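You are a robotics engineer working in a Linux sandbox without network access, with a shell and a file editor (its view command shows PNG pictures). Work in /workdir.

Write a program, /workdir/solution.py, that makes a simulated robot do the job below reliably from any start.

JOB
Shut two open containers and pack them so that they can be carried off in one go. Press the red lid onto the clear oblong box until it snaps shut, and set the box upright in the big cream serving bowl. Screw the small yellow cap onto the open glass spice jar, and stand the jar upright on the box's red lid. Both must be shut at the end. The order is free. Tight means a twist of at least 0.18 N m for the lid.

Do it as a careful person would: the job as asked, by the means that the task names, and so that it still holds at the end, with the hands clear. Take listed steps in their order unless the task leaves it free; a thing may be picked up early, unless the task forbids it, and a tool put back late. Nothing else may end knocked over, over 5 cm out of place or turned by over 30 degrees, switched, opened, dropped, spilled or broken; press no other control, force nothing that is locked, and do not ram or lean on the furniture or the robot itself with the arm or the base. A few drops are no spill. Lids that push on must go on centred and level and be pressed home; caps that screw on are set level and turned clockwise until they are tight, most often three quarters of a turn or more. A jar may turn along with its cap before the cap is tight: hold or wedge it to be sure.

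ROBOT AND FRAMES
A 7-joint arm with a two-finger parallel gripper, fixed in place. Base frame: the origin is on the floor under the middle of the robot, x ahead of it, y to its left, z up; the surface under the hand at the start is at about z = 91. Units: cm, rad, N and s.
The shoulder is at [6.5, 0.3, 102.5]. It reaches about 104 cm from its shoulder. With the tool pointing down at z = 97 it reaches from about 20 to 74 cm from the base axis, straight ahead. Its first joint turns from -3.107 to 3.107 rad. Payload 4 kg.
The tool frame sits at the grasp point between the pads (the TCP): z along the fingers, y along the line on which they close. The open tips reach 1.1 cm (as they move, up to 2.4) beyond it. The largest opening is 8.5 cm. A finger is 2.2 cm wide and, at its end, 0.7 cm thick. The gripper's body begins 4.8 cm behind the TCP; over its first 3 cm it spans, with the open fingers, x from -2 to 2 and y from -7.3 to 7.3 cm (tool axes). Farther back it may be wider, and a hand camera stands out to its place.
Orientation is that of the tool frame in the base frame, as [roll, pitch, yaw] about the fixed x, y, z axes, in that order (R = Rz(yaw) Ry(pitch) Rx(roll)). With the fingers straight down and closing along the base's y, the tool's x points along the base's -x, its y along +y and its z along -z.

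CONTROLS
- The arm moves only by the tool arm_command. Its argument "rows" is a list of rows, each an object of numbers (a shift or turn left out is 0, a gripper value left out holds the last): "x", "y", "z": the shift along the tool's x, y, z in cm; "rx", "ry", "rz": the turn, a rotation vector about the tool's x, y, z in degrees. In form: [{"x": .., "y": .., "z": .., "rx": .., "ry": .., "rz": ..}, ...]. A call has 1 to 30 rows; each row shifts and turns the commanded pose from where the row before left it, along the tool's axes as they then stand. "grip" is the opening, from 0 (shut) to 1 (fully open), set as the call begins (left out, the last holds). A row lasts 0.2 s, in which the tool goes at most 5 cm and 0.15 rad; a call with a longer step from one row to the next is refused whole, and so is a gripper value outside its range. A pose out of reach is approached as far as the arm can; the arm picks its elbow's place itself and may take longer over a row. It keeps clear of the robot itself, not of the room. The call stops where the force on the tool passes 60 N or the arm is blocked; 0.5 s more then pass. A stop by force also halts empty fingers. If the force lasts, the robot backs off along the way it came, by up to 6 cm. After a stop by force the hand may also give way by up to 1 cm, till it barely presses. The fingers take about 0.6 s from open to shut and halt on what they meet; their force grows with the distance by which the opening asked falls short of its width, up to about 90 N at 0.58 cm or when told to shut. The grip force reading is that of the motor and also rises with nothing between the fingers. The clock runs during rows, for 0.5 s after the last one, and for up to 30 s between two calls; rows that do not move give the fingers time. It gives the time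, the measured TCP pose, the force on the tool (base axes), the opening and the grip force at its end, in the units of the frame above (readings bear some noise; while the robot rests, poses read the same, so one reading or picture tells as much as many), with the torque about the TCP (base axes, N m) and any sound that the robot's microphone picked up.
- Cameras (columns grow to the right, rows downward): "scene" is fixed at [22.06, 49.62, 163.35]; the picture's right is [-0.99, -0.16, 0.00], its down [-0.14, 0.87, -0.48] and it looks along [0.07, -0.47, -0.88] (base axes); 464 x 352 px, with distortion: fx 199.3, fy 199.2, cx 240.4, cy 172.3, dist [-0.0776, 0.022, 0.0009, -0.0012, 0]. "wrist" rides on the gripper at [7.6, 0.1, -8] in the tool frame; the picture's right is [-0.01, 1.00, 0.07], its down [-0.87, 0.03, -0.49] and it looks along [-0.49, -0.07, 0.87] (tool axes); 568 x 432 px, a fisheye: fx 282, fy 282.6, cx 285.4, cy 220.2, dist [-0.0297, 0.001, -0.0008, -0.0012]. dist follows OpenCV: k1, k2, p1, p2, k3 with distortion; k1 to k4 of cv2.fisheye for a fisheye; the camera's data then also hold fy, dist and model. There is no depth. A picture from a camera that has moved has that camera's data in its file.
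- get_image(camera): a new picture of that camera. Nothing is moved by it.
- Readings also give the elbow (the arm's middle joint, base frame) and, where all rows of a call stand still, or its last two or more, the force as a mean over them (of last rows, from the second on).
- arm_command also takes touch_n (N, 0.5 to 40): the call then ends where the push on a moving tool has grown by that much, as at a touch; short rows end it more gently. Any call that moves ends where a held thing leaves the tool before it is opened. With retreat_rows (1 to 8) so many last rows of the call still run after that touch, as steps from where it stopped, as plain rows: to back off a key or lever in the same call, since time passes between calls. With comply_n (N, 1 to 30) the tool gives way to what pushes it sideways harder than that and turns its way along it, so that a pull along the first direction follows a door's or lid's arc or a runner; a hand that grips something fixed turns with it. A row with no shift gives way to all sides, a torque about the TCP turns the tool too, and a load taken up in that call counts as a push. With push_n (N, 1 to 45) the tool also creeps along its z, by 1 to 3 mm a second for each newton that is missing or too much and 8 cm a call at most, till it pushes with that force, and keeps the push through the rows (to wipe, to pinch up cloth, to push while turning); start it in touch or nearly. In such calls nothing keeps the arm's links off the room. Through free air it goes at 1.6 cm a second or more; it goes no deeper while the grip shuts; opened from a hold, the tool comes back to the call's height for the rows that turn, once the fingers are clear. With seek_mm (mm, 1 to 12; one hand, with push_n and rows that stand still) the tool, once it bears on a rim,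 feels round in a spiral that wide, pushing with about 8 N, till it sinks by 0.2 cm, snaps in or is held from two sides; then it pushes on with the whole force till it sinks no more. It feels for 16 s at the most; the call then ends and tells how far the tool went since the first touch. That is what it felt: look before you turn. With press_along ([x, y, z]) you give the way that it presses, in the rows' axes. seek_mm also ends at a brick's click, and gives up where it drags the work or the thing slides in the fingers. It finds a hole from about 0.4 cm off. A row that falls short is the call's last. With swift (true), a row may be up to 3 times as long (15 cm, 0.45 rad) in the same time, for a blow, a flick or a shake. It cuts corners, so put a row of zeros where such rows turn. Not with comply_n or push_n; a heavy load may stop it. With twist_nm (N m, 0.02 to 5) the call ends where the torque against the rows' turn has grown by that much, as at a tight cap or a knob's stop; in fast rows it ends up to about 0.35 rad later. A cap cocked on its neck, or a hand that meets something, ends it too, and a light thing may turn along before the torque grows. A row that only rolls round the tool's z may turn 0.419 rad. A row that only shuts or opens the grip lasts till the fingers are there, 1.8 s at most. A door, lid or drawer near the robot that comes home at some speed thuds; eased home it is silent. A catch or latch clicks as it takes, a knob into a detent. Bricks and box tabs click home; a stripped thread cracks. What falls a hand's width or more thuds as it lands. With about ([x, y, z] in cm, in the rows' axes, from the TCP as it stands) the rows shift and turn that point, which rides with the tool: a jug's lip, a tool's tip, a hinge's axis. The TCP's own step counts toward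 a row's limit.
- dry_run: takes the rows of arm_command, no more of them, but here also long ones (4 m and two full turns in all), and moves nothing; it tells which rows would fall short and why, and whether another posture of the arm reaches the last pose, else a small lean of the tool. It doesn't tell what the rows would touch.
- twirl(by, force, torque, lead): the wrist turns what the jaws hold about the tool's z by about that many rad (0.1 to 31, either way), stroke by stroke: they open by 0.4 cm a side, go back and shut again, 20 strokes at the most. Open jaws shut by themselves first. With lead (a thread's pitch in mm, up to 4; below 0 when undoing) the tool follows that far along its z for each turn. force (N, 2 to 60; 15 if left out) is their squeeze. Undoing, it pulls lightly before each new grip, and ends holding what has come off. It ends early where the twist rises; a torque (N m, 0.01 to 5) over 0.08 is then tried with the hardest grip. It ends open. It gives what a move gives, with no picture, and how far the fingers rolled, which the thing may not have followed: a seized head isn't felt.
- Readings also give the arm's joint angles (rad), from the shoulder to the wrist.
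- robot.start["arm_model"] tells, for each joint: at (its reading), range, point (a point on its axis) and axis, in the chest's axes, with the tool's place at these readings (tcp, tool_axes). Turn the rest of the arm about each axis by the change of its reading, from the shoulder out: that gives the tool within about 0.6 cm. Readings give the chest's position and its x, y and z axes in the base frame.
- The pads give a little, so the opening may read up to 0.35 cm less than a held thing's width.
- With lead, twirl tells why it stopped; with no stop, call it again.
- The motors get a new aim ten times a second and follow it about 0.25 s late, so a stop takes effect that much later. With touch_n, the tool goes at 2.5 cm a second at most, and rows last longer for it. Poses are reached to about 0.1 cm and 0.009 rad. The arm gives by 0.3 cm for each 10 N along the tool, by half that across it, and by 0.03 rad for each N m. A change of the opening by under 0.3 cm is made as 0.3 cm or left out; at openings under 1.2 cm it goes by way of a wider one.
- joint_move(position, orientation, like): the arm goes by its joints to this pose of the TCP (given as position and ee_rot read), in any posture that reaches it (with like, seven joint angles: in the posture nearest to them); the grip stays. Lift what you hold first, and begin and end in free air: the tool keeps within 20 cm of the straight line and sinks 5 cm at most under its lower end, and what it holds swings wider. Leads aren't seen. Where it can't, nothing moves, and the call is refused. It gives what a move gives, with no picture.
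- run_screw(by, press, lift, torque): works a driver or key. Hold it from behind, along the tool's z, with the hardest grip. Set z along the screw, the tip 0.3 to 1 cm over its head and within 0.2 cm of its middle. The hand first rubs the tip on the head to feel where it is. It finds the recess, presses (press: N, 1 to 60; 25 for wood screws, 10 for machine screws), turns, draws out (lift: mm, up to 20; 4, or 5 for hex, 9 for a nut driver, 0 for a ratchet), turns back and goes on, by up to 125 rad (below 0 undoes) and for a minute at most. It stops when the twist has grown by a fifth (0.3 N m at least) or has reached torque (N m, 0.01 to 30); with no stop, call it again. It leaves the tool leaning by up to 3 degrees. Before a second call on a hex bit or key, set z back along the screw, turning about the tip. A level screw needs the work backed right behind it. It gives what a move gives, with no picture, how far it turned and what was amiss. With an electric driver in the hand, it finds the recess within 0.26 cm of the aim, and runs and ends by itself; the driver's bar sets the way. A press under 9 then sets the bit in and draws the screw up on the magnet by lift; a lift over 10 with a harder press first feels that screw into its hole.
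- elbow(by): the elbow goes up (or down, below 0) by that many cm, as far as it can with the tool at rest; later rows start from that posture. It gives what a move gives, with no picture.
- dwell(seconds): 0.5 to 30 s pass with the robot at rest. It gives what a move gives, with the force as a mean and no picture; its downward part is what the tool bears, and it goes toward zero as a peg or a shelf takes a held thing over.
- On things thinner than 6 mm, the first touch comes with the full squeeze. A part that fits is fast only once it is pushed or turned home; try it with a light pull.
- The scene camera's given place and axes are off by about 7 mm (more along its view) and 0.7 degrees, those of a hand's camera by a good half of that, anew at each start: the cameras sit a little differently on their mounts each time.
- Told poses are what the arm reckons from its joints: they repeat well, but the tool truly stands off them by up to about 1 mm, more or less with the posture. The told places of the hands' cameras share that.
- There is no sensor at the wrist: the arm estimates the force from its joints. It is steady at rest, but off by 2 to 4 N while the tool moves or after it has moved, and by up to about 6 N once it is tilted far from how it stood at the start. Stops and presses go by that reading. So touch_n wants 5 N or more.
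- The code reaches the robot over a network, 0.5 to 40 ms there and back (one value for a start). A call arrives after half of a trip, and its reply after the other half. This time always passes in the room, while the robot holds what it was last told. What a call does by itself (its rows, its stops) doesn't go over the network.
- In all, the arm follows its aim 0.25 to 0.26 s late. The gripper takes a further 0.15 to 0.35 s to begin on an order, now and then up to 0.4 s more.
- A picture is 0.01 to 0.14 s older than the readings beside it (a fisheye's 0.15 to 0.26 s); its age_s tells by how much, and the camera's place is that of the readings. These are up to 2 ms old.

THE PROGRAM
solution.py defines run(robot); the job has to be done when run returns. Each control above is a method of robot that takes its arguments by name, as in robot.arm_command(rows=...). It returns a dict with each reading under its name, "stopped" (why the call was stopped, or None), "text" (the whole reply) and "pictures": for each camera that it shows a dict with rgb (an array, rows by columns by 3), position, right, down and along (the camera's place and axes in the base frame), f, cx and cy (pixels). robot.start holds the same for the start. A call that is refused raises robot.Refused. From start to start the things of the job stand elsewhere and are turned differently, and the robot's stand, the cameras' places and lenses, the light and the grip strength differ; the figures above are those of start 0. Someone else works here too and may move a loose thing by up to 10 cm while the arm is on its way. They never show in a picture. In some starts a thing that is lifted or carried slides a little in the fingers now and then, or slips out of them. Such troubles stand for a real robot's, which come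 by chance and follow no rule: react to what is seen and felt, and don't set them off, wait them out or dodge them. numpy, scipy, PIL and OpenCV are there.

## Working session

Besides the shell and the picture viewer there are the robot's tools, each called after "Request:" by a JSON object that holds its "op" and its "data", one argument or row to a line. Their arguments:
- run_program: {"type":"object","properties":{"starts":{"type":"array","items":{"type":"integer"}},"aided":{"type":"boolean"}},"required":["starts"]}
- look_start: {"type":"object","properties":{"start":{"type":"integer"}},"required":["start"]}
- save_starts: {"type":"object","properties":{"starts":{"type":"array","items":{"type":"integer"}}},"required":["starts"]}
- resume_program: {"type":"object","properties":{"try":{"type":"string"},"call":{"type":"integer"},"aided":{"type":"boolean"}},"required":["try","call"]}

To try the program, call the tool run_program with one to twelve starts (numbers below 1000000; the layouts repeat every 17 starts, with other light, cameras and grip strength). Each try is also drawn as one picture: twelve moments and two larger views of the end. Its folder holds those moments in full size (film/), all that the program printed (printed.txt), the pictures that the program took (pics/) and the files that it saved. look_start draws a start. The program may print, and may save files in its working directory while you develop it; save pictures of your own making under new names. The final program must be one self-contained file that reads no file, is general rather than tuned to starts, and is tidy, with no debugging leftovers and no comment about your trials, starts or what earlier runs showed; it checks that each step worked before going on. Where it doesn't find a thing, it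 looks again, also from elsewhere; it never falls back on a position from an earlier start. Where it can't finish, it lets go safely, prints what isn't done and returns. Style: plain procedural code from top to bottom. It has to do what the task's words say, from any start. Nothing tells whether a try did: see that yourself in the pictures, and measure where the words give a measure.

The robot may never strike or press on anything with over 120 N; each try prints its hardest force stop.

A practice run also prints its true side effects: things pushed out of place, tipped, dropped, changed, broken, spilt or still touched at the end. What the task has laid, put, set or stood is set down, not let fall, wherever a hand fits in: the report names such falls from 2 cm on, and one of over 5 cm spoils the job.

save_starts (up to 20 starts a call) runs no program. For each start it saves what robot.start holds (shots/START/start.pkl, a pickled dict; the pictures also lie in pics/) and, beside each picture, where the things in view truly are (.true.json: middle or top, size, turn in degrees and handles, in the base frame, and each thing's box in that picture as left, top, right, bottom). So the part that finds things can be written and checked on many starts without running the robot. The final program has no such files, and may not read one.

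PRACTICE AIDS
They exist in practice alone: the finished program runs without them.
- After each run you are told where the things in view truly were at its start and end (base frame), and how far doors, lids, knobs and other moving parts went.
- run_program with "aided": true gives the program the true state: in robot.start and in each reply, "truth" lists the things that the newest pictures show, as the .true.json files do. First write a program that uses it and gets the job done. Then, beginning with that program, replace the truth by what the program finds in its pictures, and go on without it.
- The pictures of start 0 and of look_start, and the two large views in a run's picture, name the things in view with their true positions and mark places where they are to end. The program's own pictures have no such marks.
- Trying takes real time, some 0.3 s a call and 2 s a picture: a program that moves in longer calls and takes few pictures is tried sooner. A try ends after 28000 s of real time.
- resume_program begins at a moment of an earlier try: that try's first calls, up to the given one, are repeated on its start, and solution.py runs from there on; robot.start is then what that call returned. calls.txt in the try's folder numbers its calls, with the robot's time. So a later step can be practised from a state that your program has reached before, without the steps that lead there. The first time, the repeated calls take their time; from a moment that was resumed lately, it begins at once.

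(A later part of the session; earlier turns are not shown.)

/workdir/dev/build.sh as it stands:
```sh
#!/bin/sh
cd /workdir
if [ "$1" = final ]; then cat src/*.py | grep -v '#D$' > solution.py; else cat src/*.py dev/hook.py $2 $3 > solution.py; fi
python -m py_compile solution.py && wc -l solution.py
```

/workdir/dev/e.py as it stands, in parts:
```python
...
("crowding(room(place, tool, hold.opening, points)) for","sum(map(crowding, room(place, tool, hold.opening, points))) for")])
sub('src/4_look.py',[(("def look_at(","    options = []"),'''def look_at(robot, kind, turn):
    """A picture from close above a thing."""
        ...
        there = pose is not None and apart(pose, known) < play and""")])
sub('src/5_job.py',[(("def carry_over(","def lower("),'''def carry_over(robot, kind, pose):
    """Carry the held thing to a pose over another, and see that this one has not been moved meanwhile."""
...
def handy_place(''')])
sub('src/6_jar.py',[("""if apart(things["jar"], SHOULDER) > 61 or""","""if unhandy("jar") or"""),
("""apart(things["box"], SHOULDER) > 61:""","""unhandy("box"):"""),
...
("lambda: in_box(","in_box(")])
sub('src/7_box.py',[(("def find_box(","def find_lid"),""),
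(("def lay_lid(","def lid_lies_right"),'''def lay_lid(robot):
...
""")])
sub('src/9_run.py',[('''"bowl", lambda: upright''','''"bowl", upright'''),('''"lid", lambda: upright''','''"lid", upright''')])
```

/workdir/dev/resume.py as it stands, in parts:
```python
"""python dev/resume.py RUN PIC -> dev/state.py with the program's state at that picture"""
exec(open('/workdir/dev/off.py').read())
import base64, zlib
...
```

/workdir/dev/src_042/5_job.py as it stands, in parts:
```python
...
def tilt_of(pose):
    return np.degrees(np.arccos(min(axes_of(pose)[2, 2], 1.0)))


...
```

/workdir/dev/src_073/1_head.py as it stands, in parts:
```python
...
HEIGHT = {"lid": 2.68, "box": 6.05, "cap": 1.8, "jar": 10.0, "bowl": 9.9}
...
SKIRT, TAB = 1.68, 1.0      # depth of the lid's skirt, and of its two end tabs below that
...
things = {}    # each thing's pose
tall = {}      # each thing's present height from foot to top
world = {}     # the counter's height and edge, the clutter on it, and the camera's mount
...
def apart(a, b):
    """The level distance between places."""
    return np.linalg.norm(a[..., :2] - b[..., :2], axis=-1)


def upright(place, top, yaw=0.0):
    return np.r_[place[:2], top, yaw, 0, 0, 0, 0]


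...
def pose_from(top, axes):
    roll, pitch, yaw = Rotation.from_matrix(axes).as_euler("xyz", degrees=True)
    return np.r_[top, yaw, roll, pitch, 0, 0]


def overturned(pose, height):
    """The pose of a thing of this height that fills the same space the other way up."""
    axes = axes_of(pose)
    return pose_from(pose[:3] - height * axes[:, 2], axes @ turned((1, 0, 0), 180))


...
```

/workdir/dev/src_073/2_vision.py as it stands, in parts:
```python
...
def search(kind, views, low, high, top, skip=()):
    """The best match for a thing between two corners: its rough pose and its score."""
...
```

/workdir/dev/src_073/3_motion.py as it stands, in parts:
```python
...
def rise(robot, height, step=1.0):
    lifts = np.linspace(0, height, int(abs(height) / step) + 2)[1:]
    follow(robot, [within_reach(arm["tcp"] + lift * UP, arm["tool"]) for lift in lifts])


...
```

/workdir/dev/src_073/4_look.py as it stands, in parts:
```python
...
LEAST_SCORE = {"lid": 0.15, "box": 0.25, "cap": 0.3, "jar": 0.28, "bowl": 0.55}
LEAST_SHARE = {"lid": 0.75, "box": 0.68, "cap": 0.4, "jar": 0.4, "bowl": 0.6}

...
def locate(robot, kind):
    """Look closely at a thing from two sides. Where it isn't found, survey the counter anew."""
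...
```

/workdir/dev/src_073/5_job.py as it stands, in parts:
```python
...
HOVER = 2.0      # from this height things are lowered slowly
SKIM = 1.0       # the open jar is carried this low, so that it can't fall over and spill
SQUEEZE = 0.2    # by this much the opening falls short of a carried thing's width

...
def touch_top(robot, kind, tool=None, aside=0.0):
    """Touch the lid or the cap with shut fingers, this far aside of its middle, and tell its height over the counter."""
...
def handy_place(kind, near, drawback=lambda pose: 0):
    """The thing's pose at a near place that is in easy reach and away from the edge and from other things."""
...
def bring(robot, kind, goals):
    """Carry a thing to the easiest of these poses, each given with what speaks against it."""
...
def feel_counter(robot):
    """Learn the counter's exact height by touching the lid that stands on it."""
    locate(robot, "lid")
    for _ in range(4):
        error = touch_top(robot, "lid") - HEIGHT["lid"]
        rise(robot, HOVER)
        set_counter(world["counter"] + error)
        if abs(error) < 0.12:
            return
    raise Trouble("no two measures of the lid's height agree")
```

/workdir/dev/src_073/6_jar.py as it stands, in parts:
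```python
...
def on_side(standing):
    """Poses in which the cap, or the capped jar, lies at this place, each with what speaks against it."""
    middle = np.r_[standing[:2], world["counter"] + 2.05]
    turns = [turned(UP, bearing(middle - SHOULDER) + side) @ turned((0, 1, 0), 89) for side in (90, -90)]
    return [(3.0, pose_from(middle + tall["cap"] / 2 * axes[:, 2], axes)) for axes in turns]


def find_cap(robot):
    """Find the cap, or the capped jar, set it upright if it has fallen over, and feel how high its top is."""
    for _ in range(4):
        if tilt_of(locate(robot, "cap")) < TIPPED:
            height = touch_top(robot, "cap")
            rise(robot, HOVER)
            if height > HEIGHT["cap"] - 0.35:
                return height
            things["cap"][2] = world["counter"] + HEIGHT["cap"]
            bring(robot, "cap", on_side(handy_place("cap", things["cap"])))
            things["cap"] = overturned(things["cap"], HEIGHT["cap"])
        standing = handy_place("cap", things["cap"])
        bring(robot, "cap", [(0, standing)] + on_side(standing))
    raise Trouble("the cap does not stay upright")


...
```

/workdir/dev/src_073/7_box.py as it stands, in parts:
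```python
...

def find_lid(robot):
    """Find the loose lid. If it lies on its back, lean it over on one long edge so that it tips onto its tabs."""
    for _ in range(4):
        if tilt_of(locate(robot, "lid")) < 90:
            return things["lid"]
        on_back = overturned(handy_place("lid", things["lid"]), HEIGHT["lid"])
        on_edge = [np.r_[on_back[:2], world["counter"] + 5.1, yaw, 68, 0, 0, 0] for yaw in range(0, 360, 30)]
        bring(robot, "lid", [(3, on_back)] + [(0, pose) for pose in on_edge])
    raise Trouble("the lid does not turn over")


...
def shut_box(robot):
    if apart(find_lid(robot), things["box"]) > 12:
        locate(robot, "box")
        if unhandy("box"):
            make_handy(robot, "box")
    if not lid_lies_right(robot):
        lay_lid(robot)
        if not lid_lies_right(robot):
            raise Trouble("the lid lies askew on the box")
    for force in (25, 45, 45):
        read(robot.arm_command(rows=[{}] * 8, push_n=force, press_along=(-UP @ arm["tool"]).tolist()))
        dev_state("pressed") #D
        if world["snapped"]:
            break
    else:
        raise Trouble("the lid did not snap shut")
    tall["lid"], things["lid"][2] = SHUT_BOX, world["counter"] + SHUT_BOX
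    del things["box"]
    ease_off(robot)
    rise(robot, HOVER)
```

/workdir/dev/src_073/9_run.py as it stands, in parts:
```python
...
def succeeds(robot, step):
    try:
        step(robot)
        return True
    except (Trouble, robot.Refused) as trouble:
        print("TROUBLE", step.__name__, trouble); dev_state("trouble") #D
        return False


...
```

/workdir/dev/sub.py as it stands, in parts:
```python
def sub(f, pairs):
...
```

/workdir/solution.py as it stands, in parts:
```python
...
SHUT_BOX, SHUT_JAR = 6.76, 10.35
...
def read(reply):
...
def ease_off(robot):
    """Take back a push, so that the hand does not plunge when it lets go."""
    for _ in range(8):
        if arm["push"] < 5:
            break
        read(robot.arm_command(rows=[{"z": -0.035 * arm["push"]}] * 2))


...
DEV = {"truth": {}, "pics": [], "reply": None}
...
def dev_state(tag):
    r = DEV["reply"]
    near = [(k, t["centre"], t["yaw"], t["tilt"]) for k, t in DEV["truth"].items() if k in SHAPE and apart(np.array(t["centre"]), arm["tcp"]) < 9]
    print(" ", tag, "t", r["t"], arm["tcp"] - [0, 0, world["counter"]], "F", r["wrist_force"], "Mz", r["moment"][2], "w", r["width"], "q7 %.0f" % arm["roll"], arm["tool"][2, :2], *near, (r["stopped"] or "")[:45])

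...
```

```bash
cd /workdir && cat > dev/slipstat.py <<'EOF'
import glob,re,sys,collections
rows=[]
for pat in sys.argv[1:]:
  for f in sorted(glob.glob('/workdir/runs/%s/log.txt'%pat)):
    cur=None
    for l in open(f):
        m=re.search(r'gripped (\w+) ([\d.]+) ([\d.]+) ([\d.]+)',l)
        if m:
            cur=dict(run=f.split('/')[-2],k=m[1],w=float(m[2]),F=float(m[4]),lost=0,slid=0,carried=0)
            if cur['F']>3: rows.append(cur)
        elif cur:
            if 'SLID' in l: cur['slid']=1; cur['carried']=1
            if 'TROUBLE' in l and ('left the tool' in l or 'slipped' in l): cur['lost']=1; cur['carried']=1
            if ' down t' in l or 'in hand' in l or 'wedged' in l: cur['carried']=1
            if 'in hand' in l and cur['k']=='lid' and 'bowl' in prev: cur['k']='shutbox'
            if 'TROUBLE stow_box' in l and cur['k']=='lid' and cur['lost']: cur['k']='shutbox'
            if 'released' in l or 'TROUBLE' in l and 'sight' not in l: cur=None
        prev=l
S=collections.defaultdict(lambda:[0,0,0])
for r in rows:
    if not r['carried']: continue
    k=r['k']+('_body' if r['k']=='cap' and r['w']>4.05 else '')
    s=S[k,min(int(r['F']//5*5),35)]; s[0]+=1; s[1]+=r['slid']; s[2]+=r['lost']
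for k in sorted(S): print(k,'n,slid,lost',S[k])
EOF
python dev/slipstat.py '05[6-9]*' '06[0-2]*' '07[23]*'
```

```text
('box', 15) n,slid,lost [1, 0, 0]
('box', 20) n,slid,lost [9, 2, 0]
('box', 25) n,slid,lost [2, 2, 0]
('box', 30) n,slid,lost [2, 1, 0]
('box', 35) n,slid,lost [6, 0, 0]
('cap', 0) n,slid,lost [1, 1, 1]
('cap', 10) n,slid,lost [20, 1, 0]
('cap', 15) n,slid,lost [100, 12, 4]
('cap', 20) n,slid,lost [43, 7, 2]
('cap', 25) n,slid,lost [2, 0, 0]
('cap_body', 10) n,slid,lost [16, 4, 1]
('cap_body', 15) n,slid,lost [47, 8, 4]
('cap_body', 20) n,slid,lost [14, 2, 1]
('cap_body', 25) n,slid,lost [1, 0, 0]
('jar', 10) n,slid,lost [10, 2, 1]
('jar', 15) n,slid,lost [30, 2, 0]
('jar', 20) n,slid,lost [5, 1, 0]
('jar', 25) n,slid,lost [2, 0, 0]
('lid', 10) n,slid,lost [18, 7, 3]
('lid', 15) n,slid,lost [23, 7, 5]
('lid', 20) n,slid,lost [23, 13, 10]
('lid', 25) n,slid,lost [13, 4, 1]
('lid', 30) n,slid,lost [18, 7, 5]
('lid', 35) n,slid,lost [29, 4, 3]
('shutbox', 10) n,slid,lost [19, 3, 4]
('shutbox', 15) n,slid,lost [19, 1, 1]
('shutbox', 20) n,slid,lost [12, 0, 0]
('shutbox', 25) n,slid,lost [9, 0, 0]
('shutbox', 30) n,slid,lost [15, 0, 0]
```

```bash
cd /workdir && cat dev/sub.py && cat > /tmp/e1.py <<'EOF'
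import sys; sys.path.insert(0,'/workdir/dev')
from sub import sub
sub('src/5_job.py', [("SQUEEZE = 0.2 ", "SQUEEZE = 0.3 ")])
sub('src/4_look.py', [('LEAST_SHARE = {"lid": 0.75', 'LEAST_SHARE = {"lid": 0.66')])
sub('src/7_box.py', [('''def find_lid(robot):
    """Find the loose lid. If it lies on its back, lean it over on one long edge so that it tips onto its tabs."""
    for _ in range(4):
        if tilt_of(locate(robot, "lid")) < 90:
            return things["lid"]
''','''def lid_on_back(robot):
    """Whether the loose lid lies on its back. Its two faces look much alike, so a lid that seems too low is felt."""
    lid = locate(robot, "lid")
    if tilt_of(lid) < 5 and lid[2] < world["counter"] + HEIGHT["lid"] - 0.45:
        if touch_top(robot, "lid") < SKIRT:
            things["lid"] = overturned(upright(lid, world["counter"] + SKIRT, lid[3]), SKIRT)
        rise(robot, 2 * HOVER)
    return tilt_of(things["lid"]) > 90


def find_lid(robot):
    """Find the loose lid. If it lies on its back, lean it over on one long edge so that it tips onto its tabs."""
    for attempt in range(4):
        if not lid_on_back(robot):
            return things["lid"]
'''),
('[(3, on_back)]', '[(12 + 20 * attempt, on_back)]'),
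('''    if apart(find_lid(robot), things["box"]) > 12:
''','''    lid = find_lid(robot)
    if apart(lid, things["box"]) > 12 or lid[2] < world["counter"] + HEIGHT["lid"] + 1:
''')])
sub('src/6_jar.py', [('''lies at this place, each with what speaks against it."""''','''lies at this place."""'''),
('return [(3.0, pose_from(middle + tall["cap"] / 2 * axes[:, 2], axes)) for axes in turns]','return [pose_from(middle + tall["cap"] / 2 * axes[:, 2], axes) for axes in turns]'),
('''    for _ in range(4):
        if tilt_of(locate(robot, "cap"))''','''    for attempt in range(4):
        if tilt_of(locate(robot, "cap"))'''),
('bring(robot, "cap", on_side(handy_place("cap", things["cap"])))','bring(robot, "cap", [(0, pose) for pose in on_side(handy_place("cap", things["cap"]))])'),
('[(0, standing)] + on_side(standing))','[(0, standing)] + [(3 + 5 * attempt, pose) for pose in on_side(standing)])')])
EOF
python /tmp/e1.py; diff -r src dev/src_073 | grep -c '^<'; python dev/resume.py 073_start59 49; dev/build.sh dev dev/state.py dev/x12.py
```

```text
def sub(f, pairs):
    s=open(f).read()
    for a,b in pairs:
        if isinstance(a,tuple):
            i=s.index(a[0]); j=s.index(a[1],i) if a[1] else len(s); s=s[:i]+b+s[j:]
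        else:
            assert s.count(a)==1,(f,a,s.count(a)); s=s.replace(a,b)
    open(f,'w').write(s)
22
t 559.8 None ['shut_box', 'find_lid', 'locate', 'look_at']
251 559.8 s get_image
1684 solution.py
```

Request:
{"op": "resume_program", "data": {
  "try": "073_start59",
  "call": 251,
  "aided": true
}}

```text
start 59: the program ran to its end; ended at 685 s after 47 calls; force stops 0; side effects: none; picture: runs/076_start59/film.png
truly, at the start (base frame, cm): food box middle [54.9, 5.1, 94.7], turned 122.0 degrees; serving bowl top [53.9, -28.8, 92.4], turned -19.0 degrees; cumin jar middle [72.9, -4.1, 96.6], turned -131.0 degrees; lid middle [55.3, 24.8, 93.5], turned -90.0 degrees; lid middle [46.5, -6.2, 92.5], turned -113.0 degrees; pepper mill head middle [71.7, 18.4, 105.9], turned to 0.0 degrees (shut 0.0, open 360.0); pepper mill middle [71.7, 18.4, 97.6], turned -135.0 degrees
truly, at the end (base frame, cm): food box middle [54.7, 4.9, 94.7], turned 118.0 degrees; serving bowl top [53.9, -28.8, 92.4], turned -19.0 degrees; cumin jar middle [63.1, -9.0, 96.6], turned 15.0 degrees; lid middle [47.9, 31.8, 93.5], turned -55.0 degrees; pepper mill head middle [71.7, 18.4, 105.9], turned to 0.0 degrees (shut 0.0, open 360.0); pepper mill middle [71.7, 18.4, 97.6], turned -135.0 degrees; potato masher middle [75.4, 32.1, 94.6], turned 111.0 degrees; salt shaker middle [80.3, 8.8, 96.0], turned -95.0 degrees; lid middle [63.1, -9.0, 101.1], turned 78.0 degrees; fork middle [86.5, 33.4, 92.7], turned 83.0 degrees
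truly, parts that move: pepper mill head turns from 0 (shut) to 360 (open) degrees: 0 at the start, 0 to 0 on the way, 0 at the end; citrus press lever turns from 143 (shut) to 0 (open) degrees: -0 at the start, -0 to -0 on the way, -0 at the end
[47.9, 31.8, 93.5] 0 [ 47.92  31.76  94.37 -54.63   0.     0.     0.     0.  ]
CHECK tilted lid [57.17 22.33 91.98] 176 {'centre': [57.1, 22.5, 92.5], 'yaw': 168.0, 'tilt': 180, }
CHECK tilted lid [57.16 22.47 91.35] 180 {'centre': [57.1, 22.5, 92.5], 'yaw': 168.0, 'tilt': 180, }
CHECK tilted lid [53.97 35.05 91.42] 179 {'centre': [53.9, 35.1, 92.5], 'yaw': 138.0, 'tilt': 180, }
end t 684.8 pictures 10 cpu 27
```

```bash
cd /workdir; dev/build.sh dev
```

```text
1667 solution.py
```

Request:
{"op": "run_program", "data": {
  "starts": [59,81,82,90,91,92,93,94,95,96,97,98],
  "aided": true
}}

```text
start 59: the program ran to its end; ended at 774 s after 341 calls; force stops 0; side effects: none; picture: runs/077_start59/film.png
truly, at the start (base frame, cm): food box middle [54.9, 5.1, 94.7], turned 122.0 degrees; serving bowl top [53.9, -28.8, 92.4], turned -19.0 degrees; cumin jar middle [72.9, -4.1, 96.6], turned -131.0 degrees; lid middle [55.3, 24.8, 93.5], turned -90.0 degrees; lid middle [46.5, -6.2, 92.5], turned -113.0 degrees; pepper mill head middle [71.7, 18.4, 105.9], turned to 0.0 degrees (shut 0.0, open 360.0); pepper mill middle [71.7, 18.4, 97.6], turned -135.0 degrees
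truly, at the end (base frame, cm): cumin jar middle [54.0, -29.2, 105.4], turned 38.0 degrees; lid middle [53.7, -28.6, 100.0], turned 176.0 degrees; lid middle [54.1, -29.5, 109.8], turned 120.0 degrees; serving bowl middle [53.8, -28.8, 96.6], turned -19.0 degrees
truly, parts that move: pepper mill head turns from 0 (shut) to 360 (open) degrees: 0 at the start, 0 to 0 on the way, 0 at the end; citrus press lever turns from 143 (shut) to 0 (open) degrees: -0 at the start, -0 to -0 on the way, -0 at the end
TROUBLE tighten stopped in row 5: the held thing left the tool
Done.
end t 774.2 pictures 68 cpu 89

start 81: the program ran to its end; ended at 728 s after 326 calls; force stops 0; side effects: none; picture: runs/077_start81/film.png
truly, at the start (base frame, cm): food box middle [63.1, 1.2, 93.0], turned -13.0 degrees; serving bowl top [54.7, -30.8, 90.8], turned -1.0 degrees; cumin jar middle [49.7, -0.8, 95.0], turned -105.0 degrees; lid middle [61.8, 21.8, 91.9], turned -68.0 degrees; serving bowl middle [54.7, -30.8, 95.0], turned -1.0 degrees; lid middle [58.4, -13.6, 90.9], turned -129.0 degrees; salt shaker middle [77.0, -2.1, 94.4], turned -124.0 degrees
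truly, at the end (base frame, cm): food box middle [54.6, -30.8, 95.5], turned -1.0 degrees; cumin jar middle [54.6, -30.9, 103.9], turned 104.0 degrees; lid middle [54.6, -30.8, 98.4], turned -1.0 degrees; lid middle [54.7, -30.9, 108.3], turned -158.0 degrees; serving bowl middle [54.7, -30.8, 95.0], turned -1.0 degrees
truly, parts that move: pepper mill head turns from 0 (shut) to 360 (open) degrees: 0 at the start, 0 to 0 on the way, 0 at the end; citrus press lever turns from 143 (shut) to 0 (open) degrees: -0 at the start, -0 to -0 on the way, -0 at the end
Done.
end t 727.9 pictures 63 cpu 77

start 82: the program ran to its end; ended at 726 s after 308 calls; force stops 0; side effects: none; picture: runs/077_start82/film.png
truly, at the start (base frame, cm): food box middle [49.2, 3.4, 94.4], turned 76.0 degrees; cumin jar middle [67.2, -20.8, 96.3], turned -180.0 degrees; lid middle [56.2, 22.1, 93.2], turned -142.0 degrees; serving bowl middle [48.8, -48.8, 96.3], turned -131.0 degrees; lid middle [52.6, -13.9, 92.2], turned -116.0 degrees
truly, at the end (base frame, cm): food box middle [48.7, -48.9, 96.8], turned 0.0 degrees; cumin jar middle [48.7, -48.8, 105.1], turned -25.0 degrees; lid middle [48.7, -48.9, 99.7], turned -180.0 degrees; lid middle [48.7, -48.8, 109.6], turned 55.0 degrees; serving bowl middle [48.8, -48.8, 96.3], turned -131.0 degrees
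truly, parts that move: pepper mill head turns from 0 (shut) to 360 (open) degrees: 0 at the start, 0 to 0 on the way, 0 at the end; citrus press lever turns from 143 (shut) to 0 (open) degrees: -0 at the start, -0 to -0 on the way, -0 at the end; kitchen scale tare button slides from 0 (shut) to 2 (open) mm: -0 at the start, -0 to -0 on the way, -0 at the end
Done.
end t 726.4 pictures 63 cpu 79

start 90: the program ran to its end; ended at 669 s after 300 calls; force stops 0; side effects: none; picture: runs/077_start90/film.png
truly, at the start (base frame, cm): food box middle [54.8, 5.7, 94.8], turned -145.0 degrees; serving bowl top [50.1, -36.2, 92.6], turned 98.0 degrees; cumin jar middle [64.6, -15.3, 96.8], turned 79.0 degrees; lid middle [51.0, 25.7, 93.6], turned -66.0 degrees; serving bowl middle [50.1, -36.2, 96.8], turned 98.0 degrees; lid middle [53.9, -9.5, 92.7], turned -78.0 degrees; sponge middle [73.4, -43.9, 93.4]
truly, at the end (base frame, cm): food box middle [49.9, -36.2, 97.3], turned -179.0 degrees; serving bowl top [50.1, -36.2, 92.6], turned 98.0 degrees; cumin jar middle [50.0, -36.0, 105.6], turned -119.0 degrees; lid middle [50.0, -36.2, 100.2], turned -179.0 degrees; lid middle [50.1, -36.0, 110.1], turned 39.0 degrees; serving bowl middle [50.1, -36.2, 96.8], turned 98.0 degrees
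truly, parts that move: pepper mill head turns from 0 (shut) to 360 (open) degrees: 0 at the start, 0 to 0 on the way, 0 at the end; kitchen scale tare button slides from 0 (shut) to 2 (open) mm: -0 at the start, -0 to -0 on the way, -0 at the end; citrus press lever turns from 143 (shut) to 0 (open) degrees: -0 at the start, -0 to -0 on the way, -0 at the end
Done.
end t 669.4 pictures 59 cpu 81

start 91: the program ran to its end; ended at 722 s after 323 calls; force stops 0; side effects: none; picture: runs/077_start91/film.png
truly, at the start (base frame, cm): food box middle [60.1, -0.6, 93.2], turned 87.0 degrees; serving bowl top [55.8, -30.0, 91.0], turned -6.0 degrees; cumin jar middle [47.3, 7.7, 95.2], turned 43.0 degrees; lid middle [59.5, 25.9, 92.0], turned -55.0 degrees; serving bowl middle [55.8, -30.0, 95.2], turned -6.0 degrees; lid middle [48.4, -12.1, 91.1], turned -80.0 degrees
truly, at the end (base frame, cm): food box middle [55.7, -30.0, 95.6], turned 2.0 degrees; cumin jar middle [55.7, -29.9, 104.0], turned 162.0 degrees; lid middle [55.7, -30.0, 98.5], turned -178.0 degrees; lid middle [55.8, -30.0, 108.4], turned 70.0 degrees; serving bowl middle [55.8, -30.0, 95.2], turned -6.0 degrees
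truly, parts that move: pepper mill head turns from 0 (shut) to 360 (open) degrees: 0 at the start, 0 to 0 on the way, 0 at the end; citrus press lever turns from 143 (shut) to 0 (open) degrees: -0 at the start, -0 to -0 on the way, -0 at the end
Done.
end t 722.0 pictures 66 cpu 80

start 92: the program ran to its end; ended at 745 s after 329 calls; force stops 0; side effects: none; picture: runs/077_start92/film.png
truly, at the start (base frame, cm): food box middle [44.4, 3.2, 93.2], turned 88.0 degrees; serving bowl top [47.3, -36.0, 91.0], turned 167.0 degrees; cumin jar middle [77.8, -8.2, 95.2], turned 39.0 degrees; lid middle [46.7, 23.1, 92.0], turned -78.0 degrees; lid middle [44.8, -13.4, 91.1], turned -125.0 degrees; serving bowl middle [47.3, -36.0, 95.2], turned 167.0 degrees
truly, at the end (base frame, cm): food box middle [47.1, -36.0, 95.6], turned 1.0 degrees; cumin jar middle [47.4, -36.1, 104.0], turned 180.0 degrees; lid middle [47.2, -36.0, 98.5], turned -179.0 degrees; lid middle [47.5, -36.1, 108.4], turned 30.0 degrees; serving bowl middle [47.3, -36.0, 95.2], turned 167.0 degrees
truly, parts that move: pepper mill head turns from 0 (shut) to 360 (open) degrees: 0 at the start, 0 to 0 on the way, 0 at the end; citrus press lever turns from 143 (shut) to 0 (open) degrees: -0 at the start, -0 to -0 on the way, -0 at the end
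Done.
end t 745.5 pictures 66 cpu 85

start 93: the program ran to its end; ended at 686 s after 314 calls; force stops 0; side effects: none; picture: runs/077_start93/film.png
truly, at the start (base frame, cm): food box middle [54.9, 5.1, 94.7], turned 122.0 degrees; serving bowl top [53.9, -28.8, 92.4], turned -19.0 degrees; cumin jar middle [72.9, -4.1, 96.6], turned -131.0 degrees; lid middle [55.3, 24.8, 93.5], turned -90.0 degrees; serving bowl middle [53.9, -28.8, 96.6], turned -19.0 degrees; lid middle [46.5, -6.2, 92.5], turned -113.0 degrees
truly, at the end (base frame, cm): food box middle [53.5, -28.9, 97.1], turned 180.0 degrees; cumin jar middle [54.1, -29.0, 105.5], turned -17.0 degrees; lid middle [53.5, -28.9, 100.0], turned 0.0 degrees; lid middle [54.1, -29.0, 109.9], turned 68.0 degrees; serving bowl middle [53.5, -28.8, 96.6], turned -19.0 degrees
truly, parts that move: pepper mill head turns from 0 (shut) to 360 (open) degrees: 0 at the start, 0 to 0 on the way, 0 at the end; citrus press lever turns from 143 (shut) to 0 (open) degrees: -0 at the start, -0 to -0 on the way, -0 at the end
Done.
end t 686.2 pictures 62 cpu 74

start 94: the program ran to its end; ended at 723 s after 326 calls; force stops 0; side effects: none; picture: runs/077_start94/film.png
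truly, at the start (base frame, cm): food box middle [46.9, 2.5, 93.8], turned -9.0 degrees; serving bowl top [47.3, -48.8, 91.6], turned 81.0 degrees; cumin jar middle [60.3, -8.0, 95.8], turned -126.0 degrees; lid middle [48.0, 18.8, 92.6], turned -92.0 degrees; lid middle [49.2, -19.8, 91.7], turned -122.0 degrees; pepper mill head middle [67.2, 9.1, 105.1], turned to 0.0 degrees (shut 0.0, open 360.0); pepper mill middle [67.2, 9.1, 96.7], turned -135.0 degrees; salt shaker middle [75.3, 3.6, 95.2], turned -58.0 degrees
truly, at the end (base frame, cm): food box middle [47.1, -48.7, 96.2], turned -179.0 degrees; cumin jar middle [47.4, -48.8, 104.6], turned 29.0 degrees; lid middle [47.2, -48.7, 99.1], turned -179.0 degrees; lid middle [47.5, -48.8, 109.0], turned 93.0 degrees; serving bowl middle [47.3, -48.8, 95.8], turned 81.0 degrees
truly, parts that move: pepper mill head turns from 0 (shut) to 360 (open) degrees: 0 at the start, 0 to 0 on the way, 0 at the end; citrus press lever turns from 143 (shut) to 0 (open) degrees: -0 at the start, -0 to -0 on the way, -0 at the end; kitchen scale tare button slides from 0 (shut) to 2 (open) mm: -0 at the start, -0 to -0 on the way, -0 at the end
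Done.
end t 723.4 pictures 63 cpu 83

start 95: the program ran to its end; ended at 821 s after 358 calls; force stops 0; side effects: none; picture: runs/077_start95/film.png
truly, at the start (base frame, cm): food box middle [64.8, -10.9, 93.6], turned 175.0 degrees; serving bowl top [58.4, -37.2, 91.4], turned -97.0 degrees; cumin jar middle [50.2, -4.4, 95.6], turned 64.0 degrees; lid middle [53.7, 17.7, 92.4], turned -64.0 degrees; lid middle [48.6, -18.3, 91.5], turned -56.0 degrees; pepper mill head middle [65.3, 7.3, 104.9], turned to 0.0 degrees (shut 0.0, open 360.0); pepper mill middle [65.3, 7.3, 96.6], turned -73.0 degrees; serving bowl middle [58.4, -37.2, 95.6], turned -97.0 degrees; salt shaker middle [73.4, -0.5, 95.0], turned -121.0 degrees
truly, at the end (base frame, cm): food box middle [58.2, -37.2, 96.1], turned 180.0 degrees; cumin jar middle [58.3, -37.3, 104.4], turned -125.0 degrees; lid middle [58.2, -37.2, 99.0], turned 180.0 degrees; lid middle [58.3, -37.3, 108.9], turned 85.0 degrees; serving bowl middle [58.2, -37.2, 95.6], turned -97.0 degrees; pepper mill head middle [65.3, 7.3, 104.9], turned to 0.0 degrees (shut 0.0, open 360.0); pepper mill middle [65.3, 7.3, 96.6], turned -73.0 degrees
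truly, parts that move: pepper mill head turns from 0 (shut) to 360 (open) degrees: 0 at the start, 0 to 0 on the way, 0 at the end; citrus press lever turns from 143 (shut) to 0 (open) degrees: -0 at the start, -0 to -0 on the way, -0 at the end
CHECK twist 0.38 no stop 
Done.
end t 821.0 pictures 69 cpu 100

start 96: the program ran to its end; ended at 714 s after 317 calls; force stops 0; side effects: none; picture: runs/077_start96/film.png
truly, at the start (base frame, cm): food box middle [53.8, 12.4, 93.2], turned 17.0 degrees; serving bowl top [60.0, -31.8, 91.0], turned -79.0 degrees; cumin jar middle [78.0, -8.5, 95.2], turned -99.0 degrees; lid middle [57.8, 32.8, 92.0], turned -88.0 degrees; lid middle [55.6, -5.8, 91.1], turned -128.0 degrees; serving bowl middle [60.0, -31.8, 95.2], turned -79.0 degrees; pepper mill head middle [68.4, 18.9, 104.5], turned to 0.0 degrees (shut 0.0, open 360.0); pepper mill middle [68.4, 18.9, 96.1], turned -42.0 degrees
truly, at the end (base frame, cm): food box middle [59.8, -31.8, 95.7], turned 0.0 degrees; cumin jar middle [60.1, -31.7, 104.0], turned 11.0 degrees; lid middle [59.8, -31.8, 98.6], turned -180.0 degrees; lid middle [60.1, -31.7, 108.5], turned 118.0 degrees; serving bowl middle [59.9, -31.8, 95.2], turned -79.0 degrees
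truly, parts that move: pepper mill head turns from 0 (shut) to 360 (open) degrees: 0 at the start, 0 to 0 on the way, 0 at the end; citrus press lever turns from 143 (shut) to 0 (open) degrees: -0 at the start, -0 to -0 on the way, -0 at the end
Done.
end t 713.8 pictures 62 cpu 76

start 97: the program ran to its end; ended at 939 s after 412 calls; force stops 0; side effects: none; picture: runs/077_start97/film.png
truly, at the start (base frame, cm): food box middle [55.0, 0.2, 93.8], turned 23.0 degrees; serving bowl top [51.0, -44.5, 91.6], turned -107.0 degrees; cumin jar middle [72.7, -15.8, 95.8], turned 95.0 degrees; lid middle [61.4, 20.5, 92.6], turned -120.0 degrees; lid middle [50.5, -13.4, 91.7], turned -125.0 degrees; serving bowl middle [51.0, -44.5, 95.8], turned -107.0 degrees; pepper mill head middle [72.6, 9.1, 105.1], turned to 0.0 degrees (shut 0.0, open 360.0); pepper mill middle [72.6, 9.1, 96.7], turned -124.0 degrees
truly, at the end (base frame, cm): food box middle [50.8, -44.4, 96.2], turned 3.0 degrees; cumin jar middle [51.0, -44.4, 104.5], turned -42.0 degrees; lid middle [50.9, -44.5, 99.1], turned -177.0 degrees; lid middle [51.2, -44.5, 109.0], turned -135.0 degrees; serving bowl middle [51.0, -44.4, 95.8], turned -107.0 degrees
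truly, parts that move: pepper mill head turns from 0 (shut) to 360 (open) degrees: 0 at the start, 0 to 0 on the way, 0 at the end; citrus press lever turns from 143 (shut) to 0 (open) degrees: -0 at the start, -0 to -0 on the way, -0 at the end
TROUBLE tighten stopped in row 7: the held thing left the tool
CHECK tilted cap [ 51.44 -15.91  92.66] 90 {'centre': [52.2, -15.6, 92.9], 'yaw': 105.0, 'tilt': 90, }
CHECK tilted cap [ 51.49 -15.92  92.68] 90 {'centre': [52.2, -15.6, 92.9], 'yaw': 105.0, 'tilt': 90, }
TROUBLE shut_box stopped in row 5: the held thing left the tool
CHECK tilted lid [59.83 -1.55 98.41] 12 {'centre': [59.7, -1.4, 97.7], 'yaw': -159.0, 'tilt': 11, }
Done.
end t 939.1 pictures 79 cpu 115

start 98: the program ran to its end; ended at 695 s after 309 calls; force stops 0; side effects: none; picture: runs/077_start98/film.png
truly, at the start (base frame, cm): food box middle [63.1, 1.2, 93.0], turned -13.0 degrees; serving bowl top [54.7, -30.8, 90.8], turned -1.0 degrees; cumin jar middle [49.7, -0.8, 95.0], turned -105.0 degrees; lid middle [61.8, 21.9, 91.9], turned -68.0 degrees; serving bowl middle [54.7, -30.8, 95.0], turned -1.0 degrees; lid middle [58.4, -13.6, 90.9], turned -129.0 degrees
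truly, at the end (base frame, cm): cumin jar middle [54.7, -30.9, 103.9], turned 4.0 degrees; lid middle [54.5, -30.8, 98.4], turned 180.0 degrees; lid middle [54.7, -30.8, 108.3], turned -154.0 degrees; serving bowl middle [54.5, -30.8, 95.0], turned -1.0 degrees
truly, parts that move: pepper mill head turns from 0 (shut) to 360 (open) degrees: 0 at the start, 0 to 0 on the way, 0 at the end; citrus press lever turns from 143 (shut) to 0 (open) degrees: -0 at the start, -0 to -0 on the way, -0 at the end; kitchen scale tare button slides from 0 (shut) to 2 (open) mm: -0 at the start, -0 to -0 on the way, -0 at the end
Done.
end t 695.3 pictures 63 cpu 75
```

```bash
cd /workdir && cp -r src dev/src_077; ls dev/*.py; cat dev/rel.py; python dev/rel.py '077*'; python dev/rel.py '073*'
```

```text
dev/base.py
dev/cal.py
dev/collect.py
dev/data.py
dev/e.py
dev/e1.py
dev/hook.py
dev/kin.py
dev/mont.py
dev/off.py
dev/old_5_job.py
dev/rel.py
dev/resume.py
dev/show.py
dev/slipstat.py
dev/state.py
dev/sub.py
dev/t1.py
dev/t10.py
dev/t11.py
dev/t12.py
dev/t13.py
dev/t14.py
dev/t15.py
dev/t16.py
dev/t17.py
dev/t18.py
dev/t2.py
dev/t3.py
dev/t4.py
dev/t5.py
dev/t6.py
dev/t7.py
dev/t8.py
dev/t9.py
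dev/x1.py
dev/x10.py
dev/x11.py
dev/x12.py
dev/x13.py
dev/x14.py
dev/x2.py
dev/x3.py
dev/x4.py
dev/x5.py
dev/x6.py
dev/x7.py
dev/x8.py
dev/x9.py
import sys,re,glob
for pat in sys.argv[1:]:
  for r in sorted(glob.glob('/workdir/runs/'+pat)):
    out=[]
    for l in open(r+'/log.txt'):
        j=re.search(r"'jar', \[.*?\], (\S+), (\d+)\)",l); c=re.search(r"'cap', \[.*?\], (\S+), (\d+)\)",l)
        tag=l.split()[0] if l.split() else ''
        if tag=='twisted': out.append('|')
        if j and c and int(j[2])<4 and tag in('stroke','touch','down','released'): out.append(tag[0]+str(int((float(c[1])-float(j[1]))%360)))
    print(r[14:],' '.join(out))
077_start59 r352 t352 s132 s82 r82 t82 t82 t82 | d82 r82 t82 d82
077_start81 r8 t8 s149 s98 r98 t98 t98 | d99 r99 t99 d98 r98
077_start82 r349 t349 s131 s80 r79 t79 t79 | d80 r80 t80 d80 r80
077_start90 r69 t69 s209 s158 r158 t158 t158 | d159 r158 t158 d158 r158
077_start91 r178 t178 s318 s267 r268 t268 t268 | d268 r267 t267 d267 r268
077_start92 r120 t120 s263 s210 r210 t210 t210 | d210 r211 t211 d210 r210
077_start93 r355 t355 s134 s85 r85 t85 t85 | d84 r84 t84 r85
077_start94 r334 t334 s117 s64 r64 t64 t64 | d64 r64 t64 d64 r64
077_start95 r119 t119 s261 s210 r210 t210 t210 | | d212 r213 t213 | d209 r209 t209 d210 r210
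077_start96 r17 t17 s157 s107 r107 t107 t107 | d107 r107 t107 d107 r107
077_start97 r177 t177 s320 s267 r267 t267 t267 d268 r268 t268 | d268 r268 t268 d267 r267
077_start98 r112 t112 s253 s201 r201 t201 t201 | d201 r201 t201 d202 r202
073_start59 r333 t333 s114 s63 r64 t64 t64 | d63 r63 t63
073_start79 r2 t2 s143 s92 r93 t93 t93 | d92 r92 t92 d92 r92
073_start80 r186 t186 s327 s276 r277 t277 t277 t277 | d276 r276 t276 d276 r276
073_start81 r7 t7 s148 s97 r97 t97 t97 | d97 r97 t97 d97 r96
073_start82 r349 t349 s130 s80 r79 t79 t79 | d79 r79 t79 d80 r80
073_start83 r189 t189 s329 s278 r279 t279 t279 | d279 r279 t279 d278 r278
073_start84 r240 t240 s140 s40 s330 s330 r331 t331 t331 | d331 r331 t331 d331 r330
073_start85 r318 t318 s99 s49 r48 t48 t48 | r48 t48 d48 r48
073_start86 r103 t103 s244 s194 r193 t193 t193 | | d194 r194 t194 | | d193 r193 t193 d194 r194
073_start87 r323 t323 s104 s53 r53 t53 t53 | d53 r53 t53 d53 r53
073_start88 r5 t5 s147 s95 r95 t95 t95 | d95 r95 t95 d95 r95 t95 d95 r95
073_start89 r227 t227 s8 s317 r317 t317 t317 | | d317 r317 t317 d318 r318
```

```bash
cd /workdir && cat > /tmp/e2.py <<'EOF'
import sys; sys.path.insert(0,'/workdir/dev')
from sub import sub
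sub('src/7_box.py', [('''    tall["lid"], things["lid"][2] = SHUT_BOX, world["counter"] + SHUT_BOX
    del things["box"]
    ease_off(robot)
    rise(robot, HOVER)
''','''    ease_off(robot)
    rise(robot, HOVER)
    tall["lid"], things["lid"][2] = SHUT_BOX, world["counter"] + SHUT_BOX
    del things["box"]
''')])
sub('src/9_run.py', [('''dev_state("trouble") #D
        return False''','''dev_state("trouble") #D
        print(f"Trouble in {step.__name__}: {trouble}")
        return False''')])
EOF
python /tmp/e2.py; dev/build.sh final; cat > dev/lint.py <<'EOF'
import ast,re,collections
s=open('/workdir/solution.py').read(); t=ast.parse(s)
loads=collections.Counter(n.id for n in ast.walk(t) if isinstance(n,ast.Name) and isinstance(n.ctx,ast.Load))
for n in t.body:
    names=[n.name] if isinstance(n,(ast.FunctionDef,ast.ClassDef)) else [a.asname or a.name for a in n.names] if isinstance(n,(ast.Import,ast.ImportFrom)) else [x.id for tg in getattr(n,'targets',[]) for x in ast.walk(tg) if isinstance(x,ast.Name)]
    for m in names:
        if not loads[m]: print('unused global',m)
    if isinstance(n,ast.FunctionDef):
        l={x.id for x in ast.walk(n) if isinstance(x,ast.Name) and isinstance(x.ctx,ast.Load)}
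        for x in {x.id for x in ast.walk(n) if isinstance(x,ast.Name) and isinstance(x.ctx,ast.Store)}|{a.arg for a in n.args.args}:
            if x not in l and x!='_': print('unused local',n.name,x)
import builtins
defined={x.id for x in ast.walk(t) if isinstance(x,ast.Name) and isinstance(x.ctx,ast.Store)}|{x.name for x in ast.walk(t) if isinstance(x,(ast.FunctionDef,ast.ClassDef,ast.ExceptHandler))}|{x.arg for x in ast.walk(t) if isinstance(x,ast.arg)}|{a.asname or a.name for x in ast.walk(t) if isinstance(x,(ast.Import,ast.ImportFrom)) for a in x.names}|set(dir(builtins))
print('undefined',set(loads)-defined)
for i,l in enumerate(s.split('\n')):
    if len(l)>120: print('long',i+1,len(l))
    if re.search(r'dev_|DEV|CHECK|print\(|open\(|truth|\bstarts?\b.*#|#.*\b(start|run|trial|tried|try)s?\b',l): print('see',i+1,l.strip()[:130])
EOF
python dev/lint.py
```

```text
1561 solution.py
undefined set()
long 234 122
long 251 126
long 316 123
long 495 122
long 595 121
long 812 125
long 832 121
long 840 121
long 933 124
long 975 121
see 1167 # The cap has a millimetre of play on the neck. Where it lands on the lip, it is lifted and tried this far aside.
long 1168 128
long 1195 126
long 1323 123
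see 1539 print(f"Trouble in {step.__name__}: {trouble}")
see 1561 print("Not done: " + ", ".join(undone) if undone else "Done.")
```

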